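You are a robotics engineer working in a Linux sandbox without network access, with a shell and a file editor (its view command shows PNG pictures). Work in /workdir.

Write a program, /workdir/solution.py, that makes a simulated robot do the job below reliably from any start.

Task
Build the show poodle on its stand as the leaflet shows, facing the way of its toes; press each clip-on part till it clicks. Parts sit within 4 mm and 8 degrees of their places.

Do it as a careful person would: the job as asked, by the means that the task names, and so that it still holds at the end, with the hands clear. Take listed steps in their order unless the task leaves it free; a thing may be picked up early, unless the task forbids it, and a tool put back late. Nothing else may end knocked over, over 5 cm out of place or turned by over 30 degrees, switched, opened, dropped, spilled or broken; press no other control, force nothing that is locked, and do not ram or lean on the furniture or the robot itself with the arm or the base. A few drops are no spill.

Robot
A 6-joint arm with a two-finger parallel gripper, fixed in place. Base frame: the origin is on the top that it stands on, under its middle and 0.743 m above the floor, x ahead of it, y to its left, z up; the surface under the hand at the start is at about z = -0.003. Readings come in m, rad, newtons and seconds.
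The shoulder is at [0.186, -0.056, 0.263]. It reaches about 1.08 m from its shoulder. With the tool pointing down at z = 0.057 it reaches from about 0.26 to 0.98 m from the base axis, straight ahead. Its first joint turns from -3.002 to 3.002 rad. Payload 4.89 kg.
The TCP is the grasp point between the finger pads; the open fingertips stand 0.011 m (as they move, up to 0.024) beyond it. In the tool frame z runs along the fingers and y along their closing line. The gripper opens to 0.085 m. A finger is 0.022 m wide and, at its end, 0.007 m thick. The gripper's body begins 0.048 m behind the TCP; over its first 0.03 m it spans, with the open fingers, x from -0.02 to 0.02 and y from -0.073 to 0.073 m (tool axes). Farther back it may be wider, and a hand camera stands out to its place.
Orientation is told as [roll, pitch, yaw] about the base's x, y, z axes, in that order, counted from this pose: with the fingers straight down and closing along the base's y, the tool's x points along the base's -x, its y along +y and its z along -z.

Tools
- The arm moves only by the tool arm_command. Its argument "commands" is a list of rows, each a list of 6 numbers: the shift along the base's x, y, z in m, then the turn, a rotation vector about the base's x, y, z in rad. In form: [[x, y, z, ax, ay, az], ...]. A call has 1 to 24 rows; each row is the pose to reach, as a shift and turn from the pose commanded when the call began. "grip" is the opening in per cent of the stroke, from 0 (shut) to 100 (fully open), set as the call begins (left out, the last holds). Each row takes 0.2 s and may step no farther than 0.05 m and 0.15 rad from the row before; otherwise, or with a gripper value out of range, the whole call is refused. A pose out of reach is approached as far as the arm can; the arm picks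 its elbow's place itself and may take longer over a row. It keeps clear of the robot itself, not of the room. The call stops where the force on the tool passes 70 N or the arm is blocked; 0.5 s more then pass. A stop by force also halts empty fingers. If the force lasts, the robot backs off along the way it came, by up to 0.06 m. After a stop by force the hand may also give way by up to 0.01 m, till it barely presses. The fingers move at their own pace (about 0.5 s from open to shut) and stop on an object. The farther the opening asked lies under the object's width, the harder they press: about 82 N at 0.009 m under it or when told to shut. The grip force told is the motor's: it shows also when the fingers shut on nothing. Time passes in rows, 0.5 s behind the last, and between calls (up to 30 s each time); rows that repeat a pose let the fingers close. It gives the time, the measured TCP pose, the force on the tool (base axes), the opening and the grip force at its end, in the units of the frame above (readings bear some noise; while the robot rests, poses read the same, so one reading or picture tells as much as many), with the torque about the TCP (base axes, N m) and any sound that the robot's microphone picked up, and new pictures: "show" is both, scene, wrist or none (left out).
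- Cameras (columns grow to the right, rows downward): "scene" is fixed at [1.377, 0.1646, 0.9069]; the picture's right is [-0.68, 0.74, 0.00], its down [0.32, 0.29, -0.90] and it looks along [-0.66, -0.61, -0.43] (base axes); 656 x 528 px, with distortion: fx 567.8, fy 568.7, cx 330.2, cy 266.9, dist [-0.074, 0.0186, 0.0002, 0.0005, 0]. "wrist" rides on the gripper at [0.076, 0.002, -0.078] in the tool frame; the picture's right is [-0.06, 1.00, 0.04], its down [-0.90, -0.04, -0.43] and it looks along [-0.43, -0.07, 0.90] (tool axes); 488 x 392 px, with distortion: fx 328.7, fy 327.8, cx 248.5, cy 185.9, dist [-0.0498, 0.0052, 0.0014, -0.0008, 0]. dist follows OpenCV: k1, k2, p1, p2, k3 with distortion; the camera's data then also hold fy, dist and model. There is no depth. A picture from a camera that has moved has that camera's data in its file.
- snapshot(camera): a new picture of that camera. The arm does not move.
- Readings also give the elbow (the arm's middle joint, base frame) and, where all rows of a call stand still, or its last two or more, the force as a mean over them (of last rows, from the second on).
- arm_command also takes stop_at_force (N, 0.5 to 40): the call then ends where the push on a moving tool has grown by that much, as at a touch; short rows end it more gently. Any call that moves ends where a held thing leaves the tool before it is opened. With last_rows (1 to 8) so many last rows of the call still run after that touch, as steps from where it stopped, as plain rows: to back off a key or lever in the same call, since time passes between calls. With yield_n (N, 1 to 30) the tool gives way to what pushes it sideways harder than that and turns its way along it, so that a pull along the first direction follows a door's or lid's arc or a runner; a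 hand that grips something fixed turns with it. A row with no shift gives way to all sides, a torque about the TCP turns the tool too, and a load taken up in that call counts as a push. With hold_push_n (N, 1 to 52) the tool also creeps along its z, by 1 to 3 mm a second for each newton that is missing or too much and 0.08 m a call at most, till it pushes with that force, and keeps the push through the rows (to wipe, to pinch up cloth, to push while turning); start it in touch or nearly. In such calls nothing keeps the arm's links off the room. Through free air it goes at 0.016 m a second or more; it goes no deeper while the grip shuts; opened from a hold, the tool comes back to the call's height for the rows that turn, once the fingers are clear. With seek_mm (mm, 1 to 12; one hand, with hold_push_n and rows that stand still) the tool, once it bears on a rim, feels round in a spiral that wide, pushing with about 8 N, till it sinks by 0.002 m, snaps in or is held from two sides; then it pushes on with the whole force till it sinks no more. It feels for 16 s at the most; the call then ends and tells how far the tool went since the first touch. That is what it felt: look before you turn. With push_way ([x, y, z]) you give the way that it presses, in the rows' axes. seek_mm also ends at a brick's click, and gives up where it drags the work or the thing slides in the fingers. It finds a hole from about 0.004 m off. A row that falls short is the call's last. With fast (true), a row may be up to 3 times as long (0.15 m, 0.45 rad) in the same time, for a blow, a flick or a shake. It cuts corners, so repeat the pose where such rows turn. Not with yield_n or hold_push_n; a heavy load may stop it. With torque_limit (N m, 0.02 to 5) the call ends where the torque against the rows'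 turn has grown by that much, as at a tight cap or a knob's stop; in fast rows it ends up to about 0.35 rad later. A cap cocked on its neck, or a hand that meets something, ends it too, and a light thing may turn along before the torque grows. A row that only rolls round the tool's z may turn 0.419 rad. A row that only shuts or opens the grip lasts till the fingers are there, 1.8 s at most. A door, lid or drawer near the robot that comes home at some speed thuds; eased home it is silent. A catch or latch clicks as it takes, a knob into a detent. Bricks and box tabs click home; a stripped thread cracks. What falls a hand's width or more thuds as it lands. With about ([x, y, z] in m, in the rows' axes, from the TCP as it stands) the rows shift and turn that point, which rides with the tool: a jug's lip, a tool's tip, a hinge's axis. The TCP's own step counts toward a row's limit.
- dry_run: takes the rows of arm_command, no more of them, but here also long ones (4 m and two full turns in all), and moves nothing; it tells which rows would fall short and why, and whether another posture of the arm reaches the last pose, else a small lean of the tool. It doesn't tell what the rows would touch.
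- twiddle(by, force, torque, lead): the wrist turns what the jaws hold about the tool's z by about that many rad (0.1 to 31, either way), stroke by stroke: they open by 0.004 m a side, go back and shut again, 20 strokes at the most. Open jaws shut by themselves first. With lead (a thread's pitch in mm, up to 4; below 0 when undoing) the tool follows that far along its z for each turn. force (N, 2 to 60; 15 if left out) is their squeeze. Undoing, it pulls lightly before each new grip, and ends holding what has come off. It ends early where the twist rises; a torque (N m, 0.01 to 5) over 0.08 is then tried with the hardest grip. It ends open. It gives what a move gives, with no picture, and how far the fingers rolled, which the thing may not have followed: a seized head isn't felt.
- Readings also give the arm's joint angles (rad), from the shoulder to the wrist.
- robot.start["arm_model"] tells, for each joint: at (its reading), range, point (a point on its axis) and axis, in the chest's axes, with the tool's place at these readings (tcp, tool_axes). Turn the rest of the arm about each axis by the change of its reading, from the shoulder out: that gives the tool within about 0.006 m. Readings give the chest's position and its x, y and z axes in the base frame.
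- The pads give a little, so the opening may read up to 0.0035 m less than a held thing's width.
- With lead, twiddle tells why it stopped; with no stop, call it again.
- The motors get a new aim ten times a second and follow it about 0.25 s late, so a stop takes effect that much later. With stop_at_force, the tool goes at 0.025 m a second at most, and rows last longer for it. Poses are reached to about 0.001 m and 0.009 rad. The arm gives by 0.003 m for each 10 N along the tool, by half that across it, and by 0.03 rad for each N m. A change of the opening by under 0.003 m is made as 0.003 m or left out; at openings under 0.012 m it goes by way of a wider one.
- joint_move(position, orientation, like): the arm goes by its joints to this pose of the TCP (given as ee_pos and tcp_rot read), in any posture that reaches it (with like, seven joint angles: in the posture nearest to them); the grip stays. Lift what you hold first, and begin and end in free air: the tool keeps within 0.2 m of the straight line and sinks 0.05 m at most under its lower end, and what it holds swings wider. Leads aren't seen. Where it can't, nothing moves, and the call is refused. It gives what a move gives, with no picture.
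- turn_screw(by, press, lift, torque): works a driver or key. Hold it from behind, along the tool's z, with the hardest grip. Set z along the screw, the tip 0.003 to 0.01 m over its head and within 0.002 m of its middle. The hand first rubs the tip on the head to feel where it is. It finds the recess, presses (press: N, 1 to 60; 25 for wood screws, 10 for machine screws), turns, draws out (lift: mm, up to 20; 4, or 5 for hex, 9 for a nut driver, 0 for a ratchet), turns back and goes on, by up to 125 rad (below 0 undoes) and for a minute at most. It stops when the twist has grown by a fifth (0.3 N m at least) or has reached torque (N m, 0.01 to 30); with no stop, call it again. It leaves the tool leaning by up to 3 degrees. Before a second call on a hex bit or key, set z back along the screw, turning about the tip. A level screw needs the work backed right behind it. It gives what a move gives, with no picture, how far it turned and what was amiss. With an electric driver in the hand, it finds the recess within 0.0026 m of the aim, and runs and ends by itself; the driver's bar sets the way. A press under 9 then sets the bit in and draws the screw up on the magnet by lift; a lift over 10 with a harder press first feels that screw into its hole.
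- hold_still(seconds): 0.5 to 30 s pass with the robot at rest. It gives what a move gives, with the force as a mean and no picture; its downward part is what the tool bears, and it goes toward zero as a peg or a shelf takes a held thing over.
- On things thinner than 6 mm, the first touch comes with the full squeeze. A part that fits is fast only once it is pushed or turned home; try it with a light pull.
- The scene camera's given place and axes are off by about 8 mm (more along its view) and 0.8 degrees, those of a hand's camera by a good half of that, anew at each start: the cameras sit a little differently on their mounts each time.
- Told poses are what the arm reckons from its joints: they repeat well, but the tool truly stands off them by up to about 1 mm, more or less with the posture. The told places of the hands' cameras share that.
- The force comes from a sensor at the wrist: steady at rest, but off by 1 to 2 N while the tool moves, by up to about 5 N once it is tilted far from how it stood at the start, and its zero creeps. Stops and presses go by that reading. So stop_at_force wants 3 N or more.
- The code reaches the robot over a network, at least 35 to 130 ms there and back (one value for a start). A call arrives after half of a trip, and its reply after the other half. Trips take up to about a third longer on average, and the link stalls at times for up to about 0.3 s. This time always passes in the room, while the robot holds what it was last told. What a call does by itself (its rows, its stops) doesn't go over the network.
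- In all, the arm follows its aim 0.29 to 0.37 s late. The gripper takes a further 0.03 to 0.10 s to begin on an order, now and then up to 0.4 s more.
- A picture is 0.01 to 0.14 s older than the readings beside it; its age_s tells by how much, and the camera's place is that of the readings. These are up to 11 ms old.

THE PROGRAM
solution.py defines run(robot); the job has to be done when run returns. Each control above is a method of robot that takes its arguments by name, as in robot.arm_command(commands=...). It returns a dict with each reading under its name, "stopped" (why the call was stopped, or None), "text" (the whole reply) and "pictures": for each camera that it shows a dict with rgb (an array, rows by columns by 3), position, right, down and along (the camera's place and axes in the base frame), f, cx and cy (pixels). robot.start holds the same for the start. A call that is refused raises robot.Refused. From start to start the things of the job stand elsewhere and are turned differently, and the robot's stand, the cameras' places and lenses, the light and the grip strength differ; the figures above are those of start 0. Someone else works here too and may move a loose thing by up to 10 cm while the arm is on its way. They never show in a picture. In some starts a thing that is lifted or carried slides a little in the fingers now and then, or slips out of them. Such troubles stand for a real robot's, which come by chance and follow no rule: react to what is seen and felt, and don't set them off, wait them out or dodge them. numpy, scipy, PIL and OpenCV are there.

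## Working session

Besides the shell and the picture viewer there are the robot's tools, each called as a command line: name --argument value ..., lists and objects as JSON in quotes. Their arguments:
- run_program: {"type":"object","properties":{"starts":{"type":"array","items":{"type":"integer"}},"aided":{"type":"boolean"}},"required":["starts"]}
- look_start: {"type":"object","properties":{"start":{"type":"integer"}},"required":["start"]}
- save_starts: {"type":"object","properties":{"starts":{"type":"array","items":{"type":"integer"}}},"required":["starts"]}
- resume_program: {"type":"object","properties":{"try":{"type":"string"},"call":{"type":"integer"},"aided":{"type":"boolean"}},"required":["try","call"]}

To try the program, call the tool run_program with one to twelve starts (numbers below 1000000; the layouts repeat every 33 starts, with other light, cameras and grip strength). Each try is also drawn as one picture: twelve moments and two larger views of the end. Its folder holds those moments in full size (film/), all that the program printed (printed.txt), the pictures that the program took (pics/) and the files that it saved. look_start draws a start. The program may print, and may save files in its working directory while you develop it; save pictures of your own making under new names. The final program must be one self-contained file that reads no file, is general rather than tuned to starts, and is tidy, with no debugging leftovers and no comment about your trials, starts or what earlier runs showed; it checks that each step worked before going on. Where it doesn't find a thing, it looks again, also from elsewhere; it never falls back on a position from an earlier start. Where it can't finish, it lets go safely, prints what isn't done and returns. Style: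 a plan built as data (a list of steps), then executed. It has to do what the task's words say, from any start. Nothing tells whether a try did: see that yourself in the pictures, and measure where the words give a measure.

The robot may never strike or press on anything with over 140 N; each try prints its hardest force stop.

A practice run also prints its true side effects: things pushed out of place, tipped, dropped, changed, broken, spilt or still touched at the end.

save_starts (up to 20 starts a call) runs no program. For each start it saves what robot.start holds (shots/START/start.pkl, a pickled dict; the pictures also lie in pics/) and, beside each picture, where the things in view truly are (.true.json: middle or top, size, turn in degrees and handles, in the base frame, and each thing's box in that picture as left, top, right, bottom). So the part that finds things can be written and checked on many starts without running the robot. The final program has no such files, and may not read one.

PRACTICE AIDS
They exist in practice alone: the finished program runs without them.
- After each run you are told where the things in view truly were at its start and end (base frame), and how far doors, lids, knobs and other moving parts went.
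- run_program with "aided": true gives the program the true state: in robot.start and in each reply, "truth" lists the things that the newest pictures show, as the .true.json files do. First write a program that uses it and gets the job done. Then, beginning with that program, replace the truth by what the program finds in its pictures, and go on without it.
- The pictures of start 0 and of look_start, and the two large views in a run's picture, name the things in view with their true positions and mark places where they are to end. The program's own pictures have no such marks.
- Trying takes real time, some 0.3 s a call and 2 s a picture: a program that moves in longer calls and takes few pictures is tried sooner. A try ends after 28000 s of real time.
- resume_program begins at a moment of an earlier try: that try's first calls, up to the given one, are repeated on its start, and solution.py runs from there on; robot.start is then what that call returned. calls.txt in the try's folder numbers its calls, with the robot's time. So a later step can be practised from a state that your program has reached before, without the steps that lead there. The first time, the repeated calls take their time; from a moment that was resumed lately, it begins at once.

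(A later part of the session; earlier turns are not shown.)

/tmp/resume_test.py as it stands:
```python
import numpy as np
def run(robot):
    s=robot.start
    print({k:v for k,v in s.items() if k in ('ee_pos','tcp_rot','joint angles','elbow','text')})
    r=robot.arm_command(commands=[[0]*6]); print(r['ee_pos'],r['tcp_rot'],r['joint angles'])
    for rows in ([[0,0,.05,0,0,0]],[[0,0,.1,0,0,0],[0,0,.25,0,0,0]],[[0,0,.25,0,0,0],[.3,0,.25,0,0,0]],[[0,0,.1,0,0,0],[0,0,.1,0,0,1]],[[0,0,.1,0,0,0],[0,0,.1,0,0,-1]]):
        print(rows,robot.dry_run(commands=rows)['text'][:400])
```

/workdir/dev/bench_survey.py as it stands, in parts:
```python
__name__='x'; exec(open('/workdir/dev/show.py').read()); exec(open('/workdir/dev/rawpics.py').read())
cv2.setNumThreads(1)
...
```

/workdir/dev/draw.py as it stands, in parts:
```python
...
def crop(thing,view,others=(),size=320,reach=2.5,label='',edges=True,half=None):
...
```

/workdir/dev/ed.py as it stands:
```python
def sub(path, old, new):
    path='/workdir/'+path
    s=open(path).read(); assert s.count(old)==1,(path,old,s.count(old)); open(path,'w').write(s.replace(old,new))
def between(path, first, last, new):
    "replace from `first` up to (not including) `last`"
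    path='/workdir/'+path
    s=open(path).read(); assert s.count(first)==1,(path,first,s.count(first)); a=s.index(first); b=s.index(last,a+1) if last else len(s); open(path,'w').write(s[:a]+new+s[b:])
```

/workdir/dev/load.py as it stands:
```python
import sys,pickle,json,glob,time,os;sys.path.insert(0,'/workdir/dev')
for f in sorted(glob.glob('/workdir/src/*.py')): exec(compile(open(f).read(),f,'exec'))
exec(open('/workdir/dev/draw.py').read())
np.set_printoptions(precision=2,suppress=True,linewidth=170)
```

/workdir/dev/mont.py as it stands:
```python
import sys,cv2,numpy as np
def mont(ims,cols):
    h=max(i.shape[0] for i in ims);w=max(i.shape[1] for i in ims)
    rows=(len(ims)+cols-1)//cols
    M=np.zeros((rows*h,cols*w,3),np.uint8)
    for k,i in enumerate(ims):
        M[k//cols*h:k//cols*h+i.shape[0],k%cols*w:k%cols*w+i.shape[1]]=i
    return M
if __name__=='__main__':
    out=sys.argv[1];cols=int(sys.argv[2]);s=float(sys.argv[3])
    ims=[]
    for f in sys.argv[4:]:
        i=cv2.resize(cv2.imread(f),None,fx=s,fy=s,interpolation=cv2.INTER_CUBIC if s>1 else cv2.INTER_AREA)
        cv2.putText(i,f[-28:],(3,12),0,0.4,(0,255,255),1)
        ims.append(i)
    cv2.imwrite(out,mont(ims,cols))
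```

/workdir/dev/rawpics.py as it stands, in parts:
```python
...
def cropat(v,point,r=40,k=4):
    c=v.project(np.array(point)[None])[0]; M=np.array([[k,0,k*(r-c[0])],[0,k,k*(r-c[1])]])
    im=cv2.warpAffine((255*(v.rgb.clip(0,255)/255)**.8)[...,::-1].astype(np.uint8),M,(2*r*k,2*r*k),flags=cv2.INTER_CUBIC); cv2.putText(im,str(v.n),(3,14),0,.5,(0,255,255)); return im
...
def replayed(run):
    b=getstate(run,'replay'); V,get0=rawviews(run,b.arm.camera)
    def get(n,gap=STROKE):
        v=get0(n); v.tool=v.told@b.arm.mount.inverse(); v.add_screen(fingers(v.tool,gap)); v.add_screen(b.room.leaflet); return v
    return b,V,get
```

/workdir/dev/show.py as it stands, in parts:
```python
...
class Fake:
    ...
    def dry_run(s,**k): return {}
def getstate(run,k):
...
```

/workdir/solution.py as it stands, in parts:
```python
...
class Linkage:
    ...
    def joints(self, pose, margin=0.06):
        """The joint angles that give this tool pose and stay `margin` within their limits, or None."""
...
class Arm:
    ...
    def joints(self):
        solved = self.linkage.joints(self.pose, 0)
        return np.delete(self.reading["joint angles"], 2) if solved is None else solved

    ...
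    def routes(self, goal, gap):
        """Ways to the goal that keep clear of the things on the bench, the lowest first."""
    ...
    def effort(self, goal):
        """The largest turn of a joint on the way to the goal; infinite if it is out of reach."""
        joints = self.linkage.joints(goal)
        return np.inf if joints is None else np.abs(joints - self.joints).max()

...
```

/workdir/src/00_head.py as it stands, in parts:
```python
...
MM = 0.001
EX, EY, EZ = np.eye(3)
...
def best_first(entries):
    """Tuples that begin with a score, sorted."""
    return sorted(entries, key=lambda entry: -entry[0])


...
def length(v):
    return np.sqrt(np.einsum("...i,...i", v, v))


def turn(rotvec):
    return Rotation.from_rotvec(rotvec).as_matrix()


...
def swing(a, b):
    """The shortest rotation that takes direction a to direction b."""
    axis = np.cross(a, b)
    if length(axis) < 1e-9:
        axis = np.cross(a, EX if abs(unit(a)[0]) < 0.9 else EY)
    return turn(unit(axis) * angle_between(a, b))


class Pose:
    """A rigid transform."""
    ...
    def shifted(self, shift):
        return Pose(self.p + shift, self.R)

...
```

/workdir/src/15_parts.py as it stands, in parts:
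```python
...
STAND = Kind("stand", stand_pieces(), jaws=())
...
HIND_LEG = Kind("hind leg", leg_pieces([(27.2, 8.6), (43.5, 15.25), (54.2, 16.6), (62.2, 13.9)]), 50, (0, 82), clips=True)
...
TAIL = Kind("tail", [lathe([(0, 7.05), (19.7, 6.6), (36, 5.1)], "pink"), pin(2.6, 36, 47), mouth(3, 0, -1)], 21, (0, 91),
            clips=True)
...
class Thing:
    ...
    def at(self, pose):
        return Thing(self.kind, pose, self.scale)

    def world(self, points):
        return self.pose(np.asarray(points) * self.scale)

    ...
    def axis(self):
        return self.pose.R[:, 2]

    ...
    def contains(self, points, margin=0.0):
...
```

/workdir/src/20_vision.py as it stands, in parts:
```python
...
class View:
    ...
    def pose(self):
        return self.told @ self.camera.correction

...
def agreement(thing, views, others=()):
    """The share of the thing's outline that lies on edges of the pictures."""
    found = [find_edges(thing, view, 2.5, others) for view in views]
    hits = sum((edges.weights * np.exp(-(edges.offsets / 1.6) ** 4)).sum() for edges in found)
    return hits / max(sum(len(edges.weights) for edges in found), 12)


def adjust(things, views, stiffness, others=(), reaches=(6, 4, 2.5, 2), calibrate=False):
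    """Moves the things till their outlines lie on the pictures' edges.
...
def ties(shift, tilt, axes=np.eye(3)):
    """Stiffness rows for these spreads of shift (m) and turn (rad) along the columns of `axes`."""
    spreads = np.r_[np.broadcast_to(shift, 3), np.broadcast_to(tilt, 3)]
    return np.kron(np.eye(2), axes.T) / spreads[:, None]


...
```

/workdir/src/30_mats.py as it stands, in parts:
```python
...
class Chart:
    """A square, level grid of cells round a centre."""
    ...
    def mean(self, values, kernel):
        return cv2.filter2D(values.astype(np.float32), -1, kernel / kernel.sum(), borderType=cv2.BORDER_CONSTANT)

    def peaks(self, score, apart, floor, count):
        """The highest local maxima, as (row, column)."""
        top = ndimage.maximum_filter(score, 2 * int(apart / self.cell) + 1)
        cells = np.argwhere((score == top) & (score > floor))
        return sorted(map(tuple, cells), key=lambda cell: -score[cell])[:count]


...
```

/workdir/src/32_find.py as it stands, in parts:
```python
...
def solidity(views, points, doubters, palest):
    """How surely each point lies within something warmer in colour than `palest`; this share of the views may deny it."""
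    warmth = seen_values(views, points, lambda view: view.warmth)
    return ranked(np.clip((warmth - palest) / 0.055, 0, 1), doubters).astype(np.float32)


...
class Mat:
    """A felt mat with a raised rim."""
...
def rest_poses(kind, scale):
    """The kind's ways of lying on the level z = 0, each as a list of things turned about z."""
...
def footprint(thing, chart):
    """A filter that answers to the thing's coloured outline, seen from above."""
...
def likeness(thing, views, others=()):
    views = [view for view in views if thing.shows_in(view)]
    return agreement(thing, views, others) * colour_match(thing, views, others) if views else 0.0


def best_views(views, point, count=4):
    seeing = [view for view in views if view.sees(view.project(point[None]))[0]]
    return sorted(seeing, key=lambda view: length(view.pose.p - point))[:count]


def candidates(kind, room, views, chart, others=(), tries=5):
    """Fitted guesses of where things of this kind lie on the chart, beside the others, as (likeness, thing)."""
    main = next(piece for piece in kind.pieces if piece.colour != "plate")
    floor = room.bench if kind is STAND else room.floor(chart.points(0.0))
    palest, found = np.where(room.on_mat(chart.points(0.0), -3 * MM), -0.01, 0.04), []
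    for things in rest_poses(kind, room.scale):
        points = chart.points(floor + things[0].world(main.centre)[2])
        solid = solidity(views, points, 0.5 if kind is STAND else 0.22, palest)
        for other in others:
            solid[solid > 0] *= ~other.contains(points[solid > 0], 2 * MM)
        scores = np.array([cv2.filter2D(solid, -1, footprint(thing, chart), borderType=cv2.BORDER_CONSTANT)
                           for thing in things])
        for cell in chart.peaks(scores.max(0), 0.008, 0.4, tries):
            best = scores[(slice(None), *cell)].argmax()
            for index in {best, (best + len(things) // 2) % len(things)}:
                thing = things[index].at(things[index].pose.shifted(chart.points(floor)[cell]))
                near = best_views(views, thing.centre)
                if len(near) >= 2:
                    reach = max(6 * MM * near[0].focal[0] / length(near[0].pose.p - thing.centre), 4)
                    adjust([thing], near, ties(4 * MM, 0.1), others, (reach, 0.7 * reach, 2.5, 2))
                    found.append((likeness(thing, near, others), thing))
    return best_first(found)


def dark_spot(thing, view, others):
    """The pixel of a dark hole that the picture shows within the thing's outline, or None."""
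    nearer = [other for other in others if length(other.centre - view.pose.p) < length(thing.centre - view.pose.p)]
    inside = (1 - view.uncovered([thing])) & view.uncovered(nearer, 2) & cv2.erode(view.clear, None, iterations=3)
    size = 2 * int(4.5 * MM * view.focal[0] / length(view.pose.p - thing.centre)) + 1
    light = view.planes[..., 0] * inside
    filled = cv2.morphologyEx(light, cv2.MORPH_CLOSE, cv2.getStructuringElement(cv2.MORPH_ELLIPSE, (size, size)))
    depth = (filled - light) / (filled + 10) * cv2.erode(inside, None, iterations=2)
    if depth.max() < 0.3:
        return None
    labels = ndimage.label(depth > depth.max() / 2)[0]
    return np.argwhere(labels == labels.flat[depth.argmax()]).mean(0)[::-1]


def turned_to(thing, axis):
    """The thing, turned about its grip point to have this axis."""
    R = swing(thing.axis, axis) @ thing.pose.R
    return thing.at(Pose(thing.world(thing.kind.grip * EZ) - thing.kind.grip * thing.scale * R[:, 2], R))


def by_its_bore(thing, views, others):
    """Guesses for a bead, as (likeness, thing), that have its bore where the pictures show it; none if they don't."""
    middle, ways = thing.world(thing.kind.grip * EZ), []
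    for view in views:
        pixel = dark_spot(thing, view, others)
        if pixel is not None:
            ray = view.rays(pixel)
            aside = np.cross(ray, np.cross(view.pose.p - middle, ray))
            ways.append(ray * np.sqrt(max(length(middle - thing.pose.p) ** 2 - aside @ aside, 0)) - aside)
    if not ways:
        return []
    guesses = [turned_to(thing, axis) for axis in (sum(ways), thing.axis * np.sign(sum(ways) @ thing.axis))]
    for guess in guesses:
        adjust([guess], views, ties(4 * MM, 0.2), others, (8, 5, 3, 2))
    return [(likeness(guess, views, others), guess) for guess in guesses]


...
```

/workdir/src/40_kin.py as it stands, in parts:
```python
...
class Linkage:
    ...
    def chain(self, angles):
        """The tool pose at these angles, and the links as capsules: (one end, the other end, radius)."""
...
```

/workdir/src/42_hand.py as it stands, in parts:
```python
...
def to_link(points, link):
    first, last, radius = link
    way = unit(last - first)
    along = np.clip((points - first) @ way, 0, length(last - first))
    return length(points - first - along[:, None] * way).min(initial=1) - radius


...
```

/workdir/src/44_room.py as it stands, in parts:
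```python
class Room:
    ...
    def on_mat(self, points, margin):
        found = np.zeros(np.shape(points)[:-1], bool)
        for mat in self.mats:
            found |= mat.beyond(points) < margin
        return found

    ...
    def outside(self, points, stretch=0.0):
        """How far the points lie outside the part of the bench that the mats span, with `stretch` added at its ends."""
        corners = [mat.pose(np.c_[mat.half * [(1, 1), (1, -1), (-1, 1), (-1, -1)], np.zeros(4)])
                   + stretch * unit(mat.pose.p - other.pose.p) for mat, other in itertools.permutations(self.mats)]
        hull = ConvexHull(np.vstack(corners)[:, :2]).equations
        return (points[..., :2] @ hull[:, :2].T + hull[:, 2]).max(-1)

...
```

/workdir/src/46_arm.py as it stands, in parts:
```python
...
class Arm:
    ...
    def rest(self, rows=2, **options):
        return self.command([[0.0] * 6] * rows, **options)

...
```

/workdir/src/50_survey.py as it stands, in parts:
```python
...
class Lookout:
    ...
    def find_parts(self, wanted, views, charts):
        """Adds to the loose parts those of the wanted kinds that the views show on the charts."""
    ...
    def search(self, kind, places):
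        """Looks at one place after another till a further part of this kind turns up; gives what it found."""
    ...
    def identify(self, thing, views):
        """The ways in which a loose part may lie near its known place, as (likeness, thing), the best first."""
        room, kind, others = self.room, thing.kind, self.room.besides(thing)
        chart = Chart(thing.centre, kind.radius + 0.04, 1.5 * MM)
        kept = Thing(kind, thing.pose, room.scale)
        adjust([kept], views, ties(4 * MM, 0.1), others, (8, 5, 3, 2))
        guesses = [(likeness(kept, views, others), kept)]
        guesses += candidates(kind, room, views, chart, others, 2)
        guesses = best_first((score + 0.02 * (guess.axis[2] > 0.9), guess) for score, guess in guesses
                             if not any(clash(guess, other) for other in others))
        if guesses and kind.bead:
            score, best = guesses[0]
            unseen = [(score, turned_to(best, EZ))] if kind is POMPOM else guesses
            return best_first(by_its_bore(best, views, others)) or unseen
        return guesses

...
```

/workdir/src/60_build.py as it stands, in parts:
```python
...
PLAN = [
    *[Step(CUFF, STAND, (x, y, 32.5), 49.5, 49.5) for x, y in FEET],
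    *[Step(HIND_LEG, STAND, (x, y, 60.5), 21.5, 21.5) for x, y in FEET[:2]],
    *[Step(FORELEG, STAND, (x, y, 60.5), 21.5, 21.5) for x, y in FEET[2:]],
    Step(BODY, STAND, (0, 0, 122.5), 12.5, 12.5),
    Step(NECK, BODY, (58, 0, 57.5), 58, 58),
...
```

View /tmp/m.png

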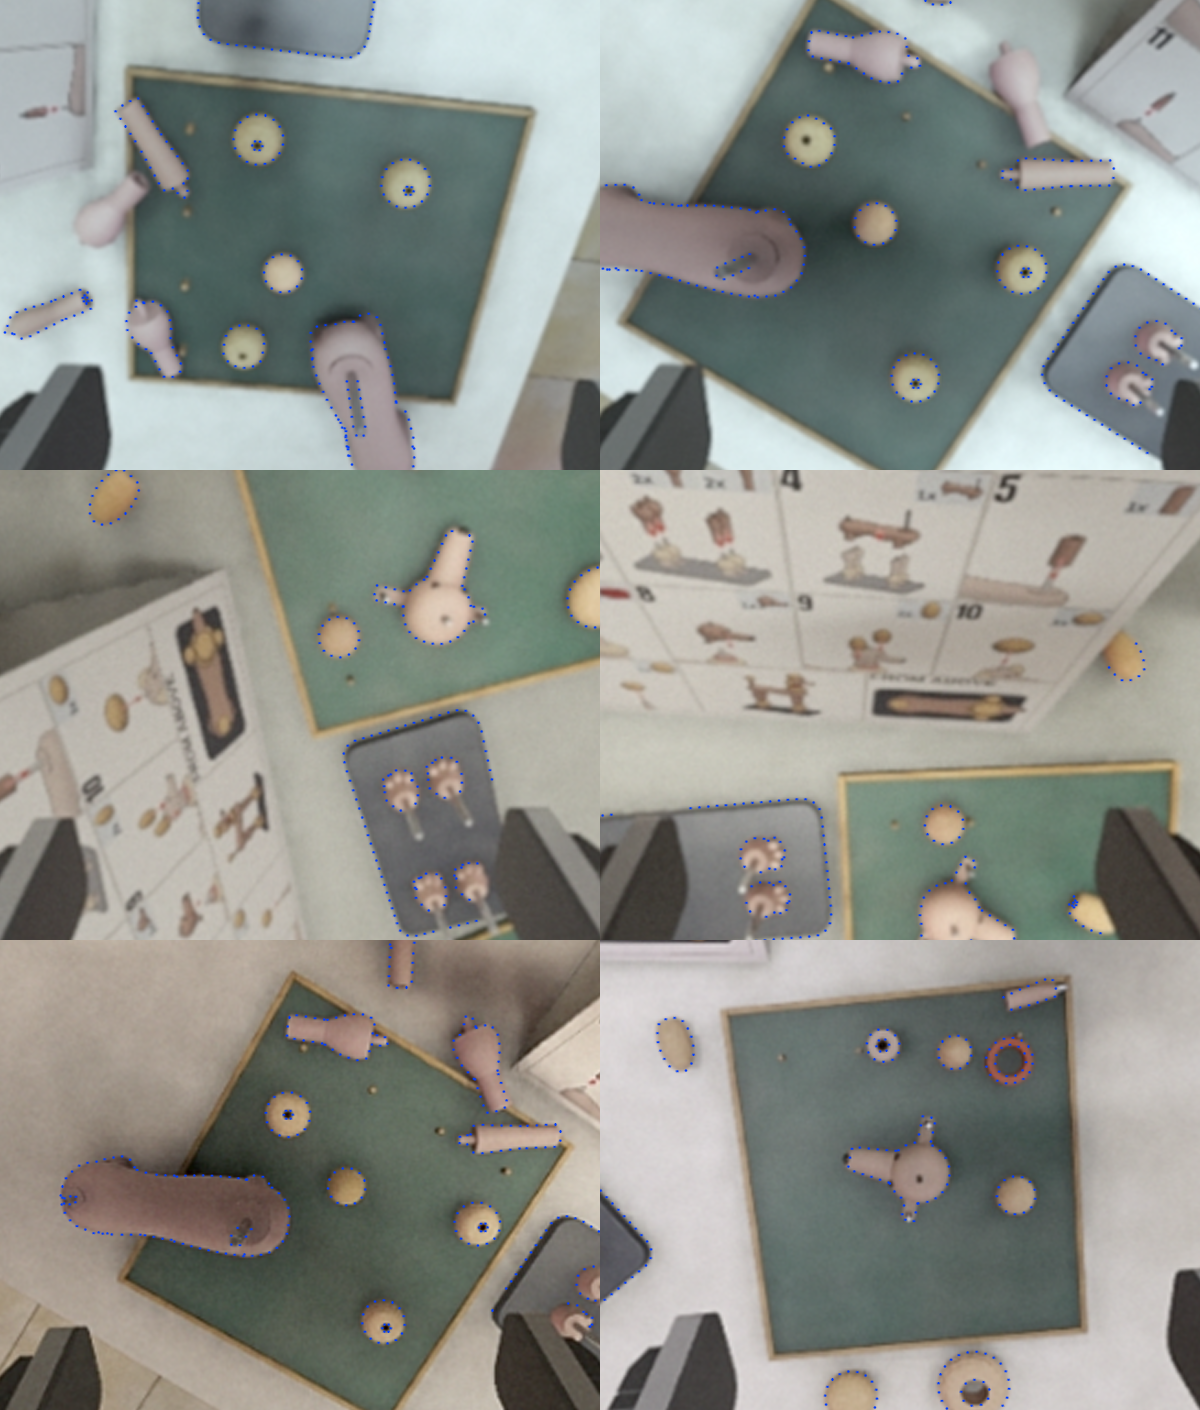

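```bash
cd /workdir && python3 - <<'E'
exec(open('/workdir/dev/ed.py').read())
between('src/32_find.py',"                near = best_views(views, thing.centre)\n","def dark_spot",'''                found.append(fitted(thing, best_views(views, thing.centre), others))
    doubtful = [thing for score, thing in best_first(found)[:3] if 0.45 < score < 0.9 and abs(thing.axis[2]) < 0.5]
    for thing, tip in itertools.product(doubtful, (0.25, -0.25)):  # one end may rest on something
        found.append(fitted(turned_to(thing, thing.axis + tip * EZ, thing.kind.centre), best_views(views, thing.centre), others))
    return best_first(found)


''')
sub('src/32_find.py',"def candidates(",'''def fitted(thing, views, others):
    """Fits a rough guess to the pictures; gives (likeness, thing)."""
    if len(views) < 2:
        return 0.0, thing
    reach = max(6 * MM * views[0].focal[0] / length(views[0].pose.p - thing.centre), 4)
    adjust([thing], views, ties(4 * MM, 0.1), others, (reach, 0.7 * reach, 2.5, 2))
    return likeness(thing, views, others), thing


def turned_to(thing, axis, pivot):
    """The thing, turned about this point of its own to have this axis."""
    R = swing(thing.axis, axis) @ thing.pose.R
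    return thing.at(Pose(thing.world(pivot) - R @ pivot * thing.scale, R))


def candidates(''')
between('src/32_find.py','def turned_to(thing, axis):','def by_its_bore','')
sub('src/32_find.py','''    middle, ways = thing.world(thing.kind.grip * EZ), []
''','''    pivot = thing.kind.grip * EZ
    middle, ways = thing.world(pivot), []
''')
sub('src/32_find.py',"turned_to(thing, axis) for","turned_to(thing, axis, pivot) for")
sub('src/50_survey.py',"turned_to(best, EZ)","turned_to(best, EZ, kind.grip * EZ)")
E
grep -n "SEARCH\|measure tail" runs/035_start1018/trace.txt | head -5
cat > /tmp/c.py <<'E'
__name__='x'; exec(open('/workdir/dev/show.py').read()); exec(open('/workdir/dev/rawpics.py').read())
for run,kind in (('035_start999',HIND_LEG),('035_start1018',TAIL),('038_start3012',HIND_LEG),('029_start17',TAIL),('038_start3007',TAIL),('046_start3020',TAIL),('046_start3022',HIND_LEG)):
    b,V,get=replayed(run); r=b.room; vs=[get(n) for n in list(V)[2:18]]
    r.loose=[t for t in r.loose if t.kind is not kind]; t0=time.time()
    b.lookout.find_parts([s.kind for s in PLAN if s.kind is kind],vs,[Chart(mat.pose.p, 0.33, 2 * MM) for mat in r.mats])
    print(run,'%.1fs'%(time.time()-t0),[((t.centre*1e3).round(),t.axis[2].round(2),likeness(t,best_views(vs,t.centre),r.things).round(2)) for t in r.loose if t.kind is kind])
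E
python3 /tmp/c.py
```

```text
570: SEARCH body [ 528.4 -344.1   -0.9] 15
1124: SEARCH tail [ 528.4 -344.1   -0.9] 15
1203: measure tail [623.5  -6.5   6.4] moved [0.1 1.  1.6] tilt 91  like 0.98 views 2
1234: measure tail [531.8 -49.3  14.3] moved [-1.   0.4 -1.1] tilt 91  like 1.00 views 2
1267: measure tail [532.6 -43.6  31.8] moved [-0.5  0.   0.7] tilt 0  like 0.99 views 2
035_start999 7.6s [(array([ 580., -641.,   19.]), np.float64(0.12), np.float64(0.91))]
035_start1018 9.0s []
038_start3012 4.4s [(array([ 580., -641.,   18.]), np.float64(0.14), np.float64(0.95)), (array([ 511., -550.,   14.]), np.float64(-0.12), np.float64(0.93))]
029_start17 8.8s [(array([ 309., -138.,    9.]), np.float64(-0.01), np.float64(0.77))]
038_start3007 8.3s [(array([647., -73.,   6.]), np.float64(0.26), np.float64(0.85))]
046_start3020 3.3s [(array([ 325., -114.,   10.]), np.float64(0.02), np.float64(0.85))]
046_start3022 8.0s [(array([ 258., -866.,   13.]), np.float64(0.14), np.float64(0.93)), (array([ 208., -786.,    6.]), np.float64(0.16), np.float64(0.84))]
```

```bash
cd /workdir && cat > /tmp/c.py <<'E'
__name__='x'; exec(open('/workdir/dev/show.py').read()); exec(open('/workdir/dev/rawpics.py').read())
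from mont import mont
ims=[]
for run,kind,P in (('035_start999',HIND_LEG,(.511,-.55,.014)),('035_start1018',TAIL,(.6235,-.0065,.006)),('046_start3020',TAIL,(.328,-.12,.01)),('029_start17',TAIL,(.309,-.138,.01))):
    b,V,get=replayed(run); r=b.room; vs=[get(n) for n in list(V)[2:18]]; P=np.array(P)
    r.loose=[t for t in r.loose if length(t.centre-P)>.02]; t0=time.time()
    c=candidates(kind,r,vs,Chart(P,.08,2*MM),r.things,6)
    print(run,[(round(s,2),round(agreement(t,best_views(vs,t.centre),r.things),2),(t.centre*1e3).round(),t.axis) for s,t in c[:4]])
    for v in best_views(vs,P): ims.append(crop(c[0][1],v,r.things) if c else cropat(v,P))
cv2.imwrite('/tmp/m.png',mont(ims,4))
E
python3 /tmp/c.py | sed 's/np.float64//g;s/array//g'
```

```text
035_start999 [((0.55), (0.59), ([ 521., -544.,   16.]), ([-0.3 , -0.95, -0.13])), ((0.45), (0.48), ([ 519., -547.,   13.]), ([-0.29, -0.95,  0.15])), ((0.43), (0.46), ([ 520., -546.,   13.]), ([-0.25, -0.93,  0.26])), ((0.15), (0.22), ([ 518., -553.,    9.]), ([0.26, 0.96, 0.08]))]
035_start1018 [((0.76), (0.76), ([628., -18.,   5.]), ([ 0.25, -0.94,  0.21])), ((0.74), (0.74), ([629., -18.,   3.]), ([ 0.39, -0.92, -0.03])), ((0.71), (0.71), ([623.,  -7.,   6.]), ([-0.24,  0.97,  0.05])), ((0.71), (0.71), ([628., -16.,   4.]), ([ 0.32, -0.94,  0.09]))]
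046_start3020 [((0.85), (0.85), ([ 325., -114.,   10.]), ([-0.51,  0.86,  0.02])), ((0.85), (0.85), ([ 325., -115.,   10.]), ([-0.51,  0.86, -0.01])), ((0.85), (0.85), ([ 325., -114.,   10.]), ([-0.51,  0.86, -0.02])), ((0.84), (0.85), ([ 325., -115.,   11.]), ([-0.51,  0.85,  0.1 ]))]
029_start17 [((0.77), (0.77), ([ 309., -138.,    9.]), ([ 0.06, -1.  , -0.01])), ((0.76), (0.76), ([ 309., -138.,   11.]), ([ 0.09, -0.98,  0.16])), ((0.75), (0.75), ([ 309., -138.,    9.]), ([ 0.03, -0.98, -0.17])), ((0.7), (0.7), ([ 309., -126.,   13.]), ([0.01, 1.  , 0.06]))]
```

View /tmp/m.png

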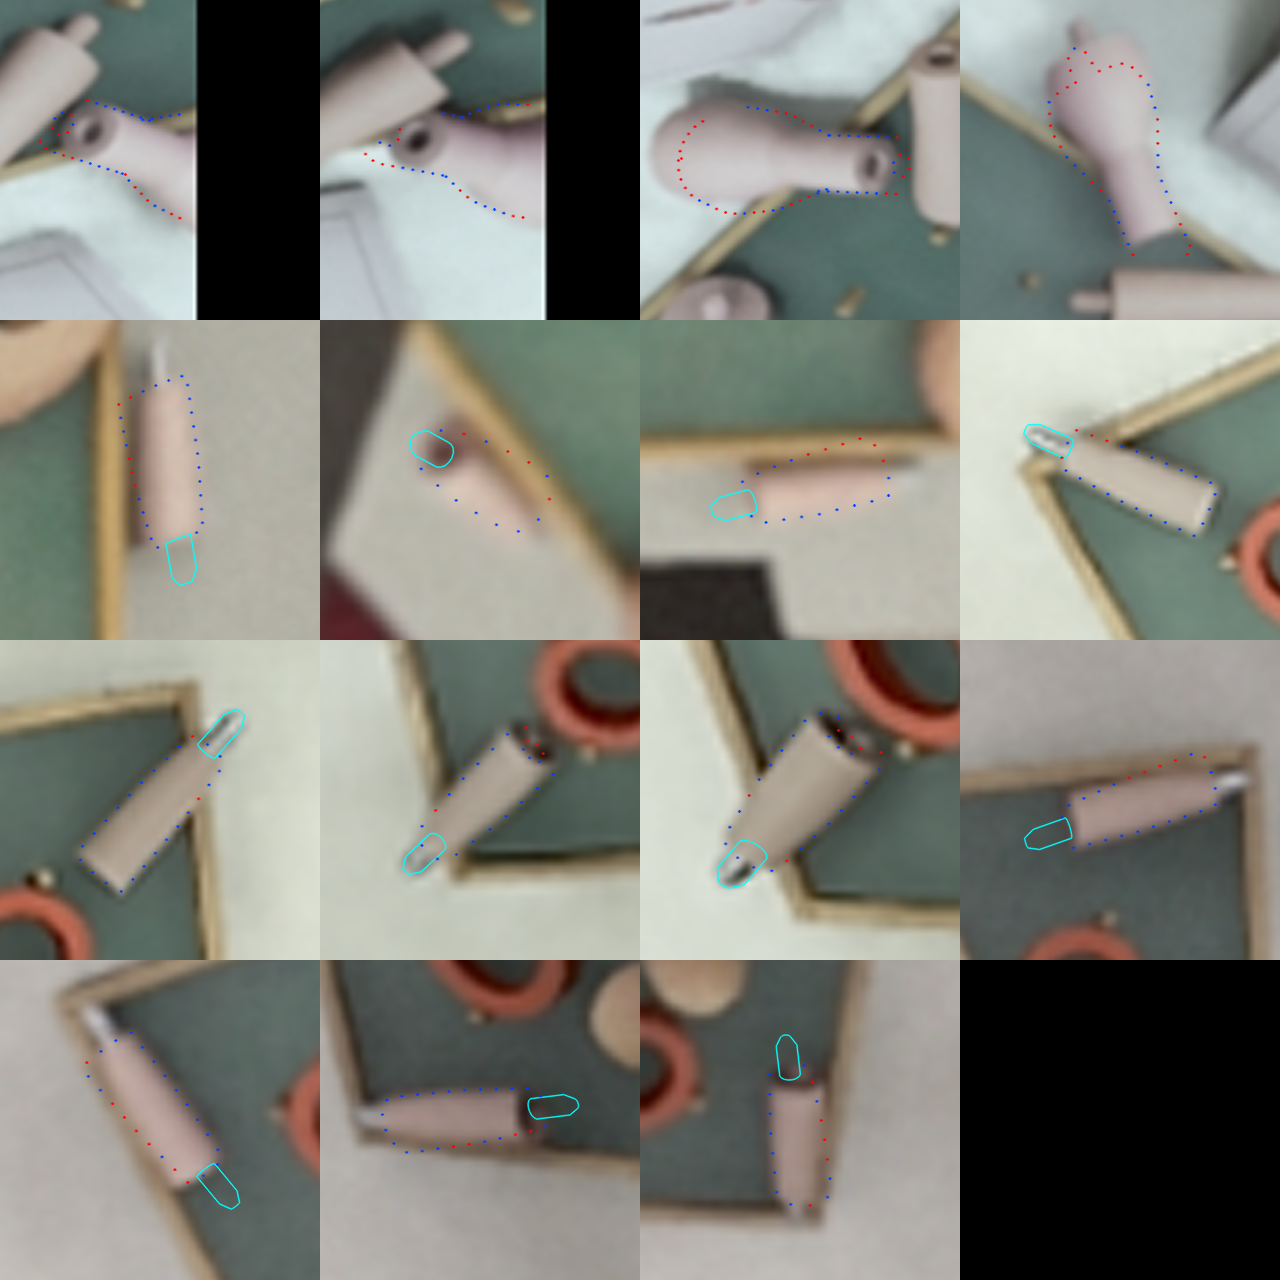

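```bash
cd /workdir && python3 - <<'E'
exec(open('/workdir/dev/ed.py').read())
between('src/32_find.py',"def fitted(","def dark_spot",'''def fitted(thing, views, others, slack):
    """Fits a guess that may be off by `slack` to the nearest views; gives (likeness, thing)."""
    views = best_views(views, thing.centre)
    if len(views) < 2:
        return 0.0, thing
    reach = max(slack * views[0].focal[0] / length(views[0].pose.p - thing.centre), 3)
    adjust([thing], views, ties(4 * MM, 0.1), others, (reach, 0.7 * reach, 2.5, 2))
    return likeness(thing, views, others), thing


def turned_to(thing, axis, pivot):
    """The thing, turned about this point of its own to have this axis."""
    R = swing(thing.axis, axis) @ thing.pose.R
    return thing.at(Pose(thing.world(pivot) - R @ pivot * thing.scale, R))


def variations(thing):
    """Poses that a lying thing's may be mistaken for: tipped, swivelled, slid along, or end for end."""
    pivot = np.mean([piece.centre for piece in thing.pieces if piece.colour == thing.kind.colour], 0)
    for side in (1, -1):
        yield thing.at(thing.pose.shifted(side * 7 * MM * thing.axis))
        yield turned_to(thing, thing.axis + 0.25 * side * EZ, pivot)
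        for yaw in (0.2, np.pi - 0.1):
            yield turned_to(thing, turn(side * yaw * EZ) @ thing.axis, pivot)


def candidates(kind, room, views, chart, others=(), tries=5):
    """Fitted guesses of where things of this kind lie on the chart, beside the others, as (likeness, thing)."""
    main, ground, found = next(piece for piece in kind.pieces if piece.colour != "plate"), chart.points(0.0), []
    floor = room.bench if kind is STAND else room.floor(ground)
    palest = np.select([room.on_mat(ground, -2 * MM), room.on_mat(ground, Mat.RIM_WIDTH + MM)], [-0.01, np.inf], 0.04)
    remote = np.clip(3 * room.outside(ground) - 0.1, 0, 0.25) if room.mats else 0  # the bench may have ended there
    for things in rest_poses(kind, room.scale):
        points = chart.points(floor + things[0].world(main.centre)[2])
        solid = solidity(views, points, 0.5 if kind is STAND else 0.22, palest)
        for other in others:
            solid[solid > 0] *= ~other.contains(points[solid > 0], 2 * MM)
        scores = np.array([cv2.filter2D(solid, -1, footprint(thing, chart), borderType=cv2.BORDER_CONSTANT)
                           for thing in things])
        for cell in chart.peaks(scores.max(0) - remote, 0.008, 0.3, tries):
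            best = scores[(slice(None), *cell)].argmax()
            for index in {best, (best + len(things) // 2) % len(things)}:
                thing = things[index].at(things[index].pose.shifted(chart.points(floor)[cell]))
                found.append(fitted(thing, views, others, 6 * MM))
    for score, thing in best_first(found)[:3]:
        if 0.45 < score < 0.9 and abs(thing.axis[2]) < 0.5 and not kind.jaws:
            found += [fitted(guess, views, others, 4 * MM) for guess in variations(thing)]
    return best_first(found)


''')
E
python3 /tmp/c.py | sed 's/np.float64//g;s/array//g'
```

```text
035_start999 [((0.85), (0.84), ([ 516., -552.,   15.]), ([-0.36, -0.92, -0.15])), ((0.82), (0.82), ([ 516., -552.,   15.]), ([-0.36, -0.92, -0.13])), ((0.54), (0.55), ([ 516., -552.,   12.]), ([-0.34, -0.94,  0.06])), ((0.52), (0.53), ([ 516., -552.,   12.]), ([-0.32, -0.94,  0.14]))]
035_start1018 [((0.74), (0.74), ([628., -17.,   4.]), ([ 0.35, -0.94,  0.06])), ((0.74), (0.74), ([628., -18.,   4.]), ([ 0.39, -0.92,  0.02])), ((0.74), (0.74), ([630., -18.,   2.]), ([ 0.44, -0.89, -0.11])), ((0.74), (0.74), ([629., -17.,   3.]), ([ 0.41, -0.91, -0.01]))]
046_start3020 [((0.85), (0.85), ([ 325., -114.,   10.]), ([-0.5 ,  0.86,  0.03])), ((0.85), (0.85), ([ 325., -115.,   10.]), ([-0.52,  0.85,  0.04])), ((0.85), (0.85), ([ 325., -114.,   10.]), ([-0.5 ,  0.87,  0.03])), ((0.85), (0.85), ([ 325., -114.,   10.]), ([-0.49,  0.87,  0.02]))]
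029_start17 [((0.77), (0.77), ([ 309., -138.,    9.]), ([ 0.04, -1.  , -0.07])), ((0.77), (0.77), ([ 309., -138.,    9.]), ([ 0.06, -1.  , -0.04])), ((0.69), (0.69), ([ 309., -127.,   11.]), ([-0.03,  1.  , -0.09])), ((0.68), (0.68), ([ 309., -126.,   12.]), ([0.02, 1.  , 0.06]))]
```

```bash
cd /workdir && cp /tmp/resume_test.py solution.py && sed -i 's/^import numpy as np/import numpy as np,sys/' solution.py && cat >> solution.py <<'E'
    g={'__name__':'x'}; exec(open('/workdir/dev/show.py').read(),g)
    b=g['getstate']('046_start3023','replay'); arm=b.arm; arm.reading=r; arm.robot=robot; Pose=g['Pose']
    print('model joints',arm.joints)
    import itertools
    for yaw in (0,1.5,-1.5):
        goal=Pose((.25,-.8,.07),g['turn'](yaw*g['EZ'])@arm.pose.R)
        print('goal',arm.linkage.joints(goal))
        if arm.effort(goal)==np.inf: continue
        for path in itertools.islice(arm.routes(goal,.02),0,6,3):
            ch=[path[k] for k in np.unique(np.linspace(0, len(path) - 1, 24).round().astype(int))]
            try: print(len(path),path[len(path)//2].p,robot.dry_run(commands=g['as_commands'](arm.pose,ch))['text'][:500])
            except robot.Refused as e: print('refused',e)
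E
```

```text
(no output)
```

resume_program --try "046_start3023" --call 461

```text
start 3023: the program ran to its end; ended at 733 s after 6 calls; force stops 0; side effects: poodle leg1 is still touched; picture: runs/049_start3023/film.png
truly, at the start (base frame, m): poodle stand middle [0.253, -0.53, 0.039], turned 80.0 degrees; ankle cuff middle [0.199, -0.824, 0.02], turned 73.0 degrees; ankle cuff middle [0.247, -0.954, 0.012], turned 33.0 degrees; ankle cuff middle [0.291, -0.375, 0.02], turned -68.0 degrees; ankle cuff middle [0.292, -0.691, 0.02], turned -14.0 degrees; poodle body middle [0.367, -0.814, 0.065], turned 107.0 degrees; poodle neck middle [0.305, -0.268, 0.028], turned 66.0 degrees; mane ring middle [0.292, -0.21, 0.017], turned -62.0 degrees; model collar middle [0.271, -0.309, 0.012], turned 157.0 degrees; foreleg middle [0.157, -0.676, 0.016], turned 169.0 degrees; foreleg middle [-0.018, -0.824, 0.008], turned -107.0 degrees; hind leg middle [0.123, -0.869, 0.02], turned 143.0 degrees; hind leg middle [0.182, -0.752, 0.02], turned -136.0 degrees; poodle head middle [0.388, -0.276, 0.032], turned -52.0 degrees; poodle ear middle [0.061, -0.269, 0.01], turned 139.0 degrees; poodle ear middle [0.409, -0.198, 0.018], turned -117.0 degrees
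truly, at the end (base frame, m): poodle stand middle [0.254, -0.529, 0.039], turned 79.0 degrees; ankle cuff middle [0.246, -0.47, 0.045], turned 115.0 degrees; ankle cuff middle [0.282, -0.477, 0.045], turned -60.0 degrees; ankle cuff middle [0.225, -0.581, 0.045], turned -125.0 degrees; ankle cuff middle [0.261, -0.587, 0.045], turned 44.0 degrees; poodle body middle [0.367, -0.814, 0.065], turned 107.0 degrees; poodle neck middle [0.305, -0.268, 0.028], turned 66.0 degrees; mane ring middle [0.292, -0.21, 0.017], turned -62.0 degrees; model collar middle [0.271, -0.309, 0.012], turned 157.0 degrees; foreleg middle [0.155, -0.675, 0.016], turned 165.0 degrees; foreleg middle [-0.169, -0.803, 0.044], turned -127.0 degrees; hind leg middle [0.261, -0.587, 0.098], turned -172.0 degrees; hind leg middle [0.225, -0.581, 0.098], turned 38.0 degrees; poodle head middle [0.388, -0.276, 0.032], turned -52.0 degrees; poodle ear middle [0.061, -0.269, 0.01], turned 139.0 degrees; poodle ear middle [0.406, -0.197, 0.018], turned 171.0 degrees
{'text': 'taken', 'ee_pos': [-0.1977, -0.7821, 0.0562], 'tcp_rot': [-0.011, 1.059, 2.522], 'joint angles': [-2.318, 1.112, 0.0, 1.157, 2.025, 0.529, 1.295], 'elbow': [-0.194, -0.284, 0.4507]}
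[-0.1977, -0.782, 0.0561] [-0.011, 1.059, 2.522] [-2.318, 1.112, 0.0, 1.157, 2.025, 0.529, 1.295]
[[0, 0, 0.05, 0, 0, 0]] every row is in reach
[[0, 0, 0.1, 0, 0, 0], [0, 0, 0.25, 0, 0, 0]] would fall short: row 2 (row 2: the arm would meet the robot's body; short by 0.084 m and 0.0 rad; no clear posture reaches the last pose from here; it does with the tool turned by [-0.367, -0.192, -0.332] rad about the base axes)
[[0, 0, 0.25, 0, 0, 0], [0.3, 0, 0.25, 0, 0, 0]] would fall short: row 1, 2 (row 1: the arm would meet the robot's body; short by 0.084 m and 0.0 rad; another posture of the arm reaches the last pose)
[[0, 0, 0.1, 0, 0, 0], [0, 0, 0.1, 0, 0, 1]] would fall short: row 2 (row 2: joint 3 at its end (1 is at the shoulder); short by 0.002 m and 0.489 rad; no clear posture reaches the last pose from here)
[[0, 0, 0.1, 0, 0, 0], [0, 0, 0.1, 0, 0, -1]] every row is in reach
model joints [-2.32  1.11  1.16  2.02  0.53  1.3 ]
goal [-1.74  1.09  1.49  3.22  0.66  2.33]
goal None
goal [-1.32  1.16  1.38  3.44  2.24 -2.68]
```

```bash
cd /workdir && cat > solution.py <<'E'
import numpy as np,re
def run(robot):
    g={'__name__':'x'}; exec(open('/workdir/dev/show.py').read(),g)
    b=g['getstate']('046_start3023','replay'); arm=b.arm; arm.robot=robot; arm.rest(1); K=arm.linkage
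    j0=arm.joints; print(j0,K.base)
    for sign,lo,hi in ((-1,-1.9,-2.9),(1,1.0,2.9)):
      for lift in (-.3,0,.15,.3,.45,.6,.75,.9,1.05,1.2,1.35):
        for elbow in (1.0,1.6):
            if lift+elbow>2.4: continue
            J=lambda pan: np.r_[pan,lift,elbow,lift+elbow,np.pi/2,j0[5]]
            a,z=lo,hi; txt=''
            for it in range(2):
                pans=np.linspace(a,z,12); pre=[K.chain(j0+(J(lo)-j0)*s)[0] for s in np.linspace(.1,1,10)]
                try: t=robot.dry_run(commands=g['as_commands'](arm.pose,pre+[K.chain(J(p))[0] for p in pans]))['text']
                except robot.Refused as e: txt=str(e)[:40]; break
                m=re.search(r'short: row (\d+)',t)
                if not m: txt='free'; break
                k=int(m.group(1))-11; txt=t[t.index('('):][:50]
                if k<1: txt='early '+txt; break
                a,z=pans[k-1],pans[k]
            print(lift,elbow,'%.3f'%z,txt)
E
```

```text
(no output)
```

resume_program --try "046_start3023" --call 1

```text
start 3023: the program ran to its end; ended at 5 s after 68 calls; force stops 0; side effects: none; picture: runs/050_start3023/film.png
truly, at the start (base frame, m): poodle stand middle [0.253, -0.53, 0.039], turned 80.0 degrees; ankle cuff middle [0.199, -0.824, 0.02], turned 73.0 degrees; ankle cuff middle [0.247, -0.954, 0.012], turned 33.0 degrees; ankle cuff middle [0.291, -0.375, 0.02], turned -68.0 degrees; ankle cuff middle [0.292, -0.691, 0.02], turned -14.0 degrees; poodle body middle [0.367, -0.814, 0.065], turned 107.0 degrees; poodle neck middle [0.305, -0.268, 0.028], turned 66.0 degrees; mane ring middle [0.292, -0.21, 0.017], turned -62.0 degrees; model collar middle [0.271, -0.309, 0.012], turned 157.0 degrees; foreleg middle [0.157, -0.676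, 0.016], turned 169.0 degrees; foreleg middle [-0.018, -0.824, 0.008], turned -107.0 degrees; hind leg middle [0.123, -0.869, 0.02], turned 143.0 degrees; hind leg middle [0.182, -0.752, 0.02], turned -136.0 degrees; poodle head middle [0.388, -0.276, 0.032], turned -52.0 degrees; poodle ear middle [0.061, -0.269, 0.01], turned 139.0 degrees; poodle ear middle [0.409, -0.198, 0.018], turned -117.0 degrees
truly, at the end (base frame, m): poodle stand middle [0.253, -0.53, 0.039], turned 80.0 degrees; ankle cuff middle [0.199, -0.824, 0.02], turned 73.0 degrees; ankle cuff middle [0.247, -0.954, 0.012], turned 33.0 degrees; ankle cuff middle [0.291, -0.375, 0.02], turned -68.0 degrees; ankle cuff middle [0.292, -0.691, 0.02], turned -14.0 degrees; poodle body middle [0.367, -0.814, 0.065], turned 107.0 degrees; poodle neck middle [0.305, -0.268, 0.028], turned 66.0 degrees; mane ring middle [0.292, -0.21, 0.017], turned -62.0 degrees; model collar middle [0.271, -0.309, 0.012], turned 157.0 degrees; foreleg middle [0.157, -0.676, 0.016], turned 169.0 degrees; foreleg middle [-0.018, -0.824, 0.008], turned -107.0 degrees; hind leg middle [0.123, -0.869, 0.02], turned 143.0 degrees; hind leg middle [0.182, -0.752, 0.02], turned -136.0 degrees; poodle head middle [0.388, -0.276, 0.032], turned -52.0 degrees; poodle ear middle [0.061, -0.269, 0.01], turned 139.0 degrees; poodle ear middle [0.409, -0.198, 0.018], turned -117.0 degrees
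[-1.21 -0.07  1.95  1.88  1.57 -1.21] [0.06 0.   0.26]
-0.3 1.0 -2.900 early (row 7: the arm would meet the robot's body; short
-0.3 1.6 -2.900 early (row 10: the arm would meet the robot's body; shor
0 1.0 -2.900 early (row 9: the arm would meet the robot's body; short
0 1.6 -2.007 (row 13: the arm would meet the robot's body; shor
0.15 1.0 -2.007 (row 13: the arm would meet the robot's body; shor
0.15 1.6 -2.007 (row 13: the arm would meet the robot's body; shor
0.3 1.0 -1.917 (row 13: the arm would meet the robot's body; shor
0.3 1.6 -1.908 (row 12: the arm would meet the robot's body; shor
0.45 1.0 -1.933 (row 15: the arm would meet the robot's body; shor
0.45 1.6 -1.933 (row 15: the arm would meet the robot's body; shor
0.6 1.0 -1.983 (row 21: the arm would meet the robot's body; shor
0.6 1.6 -1.983 (row 21: the arm would meet the robot's body; shor
0.75 1.0 -2.065 (row 20: the arm would meet the robot's body; shor
0.75 1.6 -2.082 (row 22: the arm would meet the robot's body; shor
0.9 1.0 -2.627 early (row 11: the arm would meet the robot's body; shor
1.05 1.0 -2.627 (row 22: the arm would meet the robot's body; shor
1.2 1.0 -2.627 (row 22: the arm would meet the robot's body; shor
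1.35 1.0 -2.627 (row 22: the arm would meet the robot's body; shor
-0.3 1.0 2.900 early (row 10: the arm would meet the robot's body; shor
-0.3 1.6 2.900 early (row 10: the arm would meet the robot's body; shor
0 1.0 2.021 (row 21: the arm would meet the robot's body; shor
0 1.6 2.021 (row 21: the arm would meet the robot's body; shor
0.15 1.0 2.178 (row 20: the arm would meet the robot's body; shor
0.15 1.6 2.178 (row 20: the arm would meet the robot's body; shor
0.3 1.0 2.209 (row 22: the arm would meet the robot's body; shor
0.3 1.6 2.209 (row 22: the arm would meet the robot's body; shor
0.45 1.0 2.193 (row 21: the arm would meet the robot's body; shor
0.45 1.6 2.193 (row 21: the arm would meet the robot's body; shor
0.6 1.0 2.193 (row 21: the arm would meet the robot's body; shor
0.6 1.6 2.193 (row 21: the arm would meet the robot's body; shor
0.75 1.0 2.178 (row 20: the arm would meet the robot's body; shor
0.75 1.6 2.178 (row 20: the arm would meet the robot's body; shor
0.9 1.0 2.178 (row 20: the arm would meet the robot's body; shor
1.05 1.0 2.162 (row 19: the arm would meet the robot's body; shor
1.2 1.0 2.162 (row 19: the arm would meet the robot's body; shor
1.35 1.0 2.146 (row 18: the arm would meet the robot's body; shor
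```

View /workdir/runs/046_start3023/pics/000_scene.png

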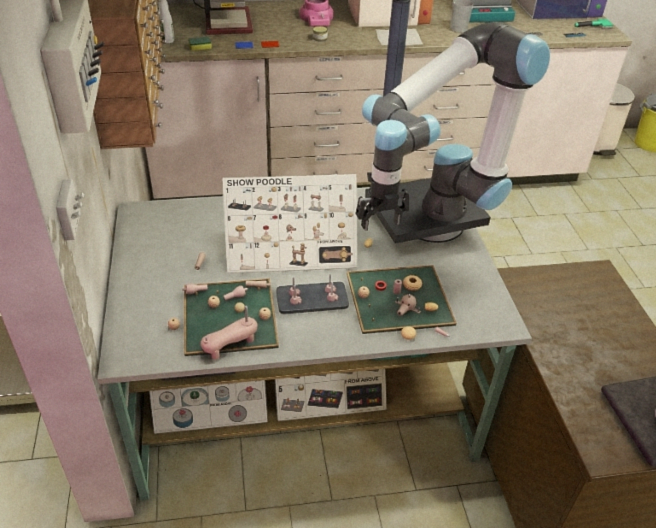

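```bash
cd /workdir && cat > /tmp/e.py <<'E'
__name__='x'; exec(open('/workdir/dev/show.py').read())
from scipy.optimize import least_squares
b=getstate('046_start3023','replay'); K=b.arm.linkage
D=[(0,1.6,-2.003),(.15,1,-2.003),(.15,1.6,-2.003),(.3,1,-1.913),(.3,1.6,-1.904),(.45,1,-1.929),(.45,1.6,-1.929),(.6,1,-1.979),(.6,1.6,-1.979),(.75,1,-2.061),(.75,1.6,-2.078),(1.05,1,-2.623),(1.2,1,-2.623),(1.35,1,-2.623)]
def res(x,show=False):
    P=np.c_[np.full(200,x[0]),np.full(200,x[1]),np.linspace(.1,1,200)]; o=[]
    for l,e,p in D:
        L=K.chain([p,l,e,l+e,np.pi/2,0])[1]; d=[to_link(P,k) for k in L[:3]]; o.append(min(d)-x[2])
        if show: print(l,e,p,np.array(d)*1e3,L[1][0])
    return o
r=least_squares(res,[-.09,-.17,.03],loss='soft_l1',f_scale=.003); print(r.x*1e3,np.array(res(r.x,True))*1e3)
E
python3 /tmp/e.py; python3 - <<'E'
import pickle,glob
for f in sorted(glob.glob('/workdir/shots/*/start.pkl')):
    s=pickle.load(open(f,'rb'))
    if s['joint angles'][0]<-1.8: print(f.split('/')[-2],s['joint angles'][:2],end='; ')
E
```

```text
0 1.6 -2.003 [274.74  79.33 232.42] [0.06 0.   0.69]
0.15 1 -2.003 [243.58  79.32 198.96] [ 0.03 -0.06  0.68]
0.15 1.6 -2.003 [243.58  79.32 198.96] [ 0.03 -0.06  0.68]
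0.3 1 -1.913 [237.38  95.5  190.74] [ 0.02 -0.12  0.67]
0.3 1.6 -1.904 [238.69  97.05 192.03] [ 0.02 -0.12  0.67]
0.45 1 -1.929 [230.7   93.01 183.88] [-0.   -0.17  0.65]
0.45 1.6 -1.929 [230.7   93.01 183.88] [-0.   -0.17  0.65]
0.6 1 -1.979 [221.75  95.13 181.2 ] [-0.04 -0.22  0.61]
0.6 1.6 -1.979 [221.75  95.13 181.2 ] [-0.04 -0.22  0.61]
0.75 1 -2.061 [206.32 101.46 178.19] [-0.08 -0.26  0.57]
0.75 1.6 -2.078 [203.02  97.58 174.35] [-0.08 -0.25  0.57]
1.05 1 -2.623 [ 84.29  84.29 103.17] [-0.26 -0.18  0.47]
1.2 1 -2.623 [ 84.29 111.75 125.15] [-0.28 -0.2   0.42]
1.35 1 -2.623 [ 84.3  130.32 140.73] [-0.3  -0.21  0.36]
[-139.95 -112.57   91.79] [-12.46 -12.46 -12.46   3.71   5.26   1.22   1.22   3.34   3.34   9.67   5.8   -7.5   -7.49  -7.49]
0 [-1.988, 0.761]; 119 [-1.953, 0.026]; 12 [-2.0, 0.737]; 14 [-1.99, 0.192]; 19 [-1.916, 0.726]; 20 [-2.096, 0.796]; 2000 [-2.011, 0.742]; 3004 [-1.834, 0.016]; 3011 [-1.97, 0.192]; 3014 [-1.908, 0.12]; 3015 [-2.056, 0.747]; 3024 [-1.936, 0.726]; 56 [-1.969, 0.063]; 
```

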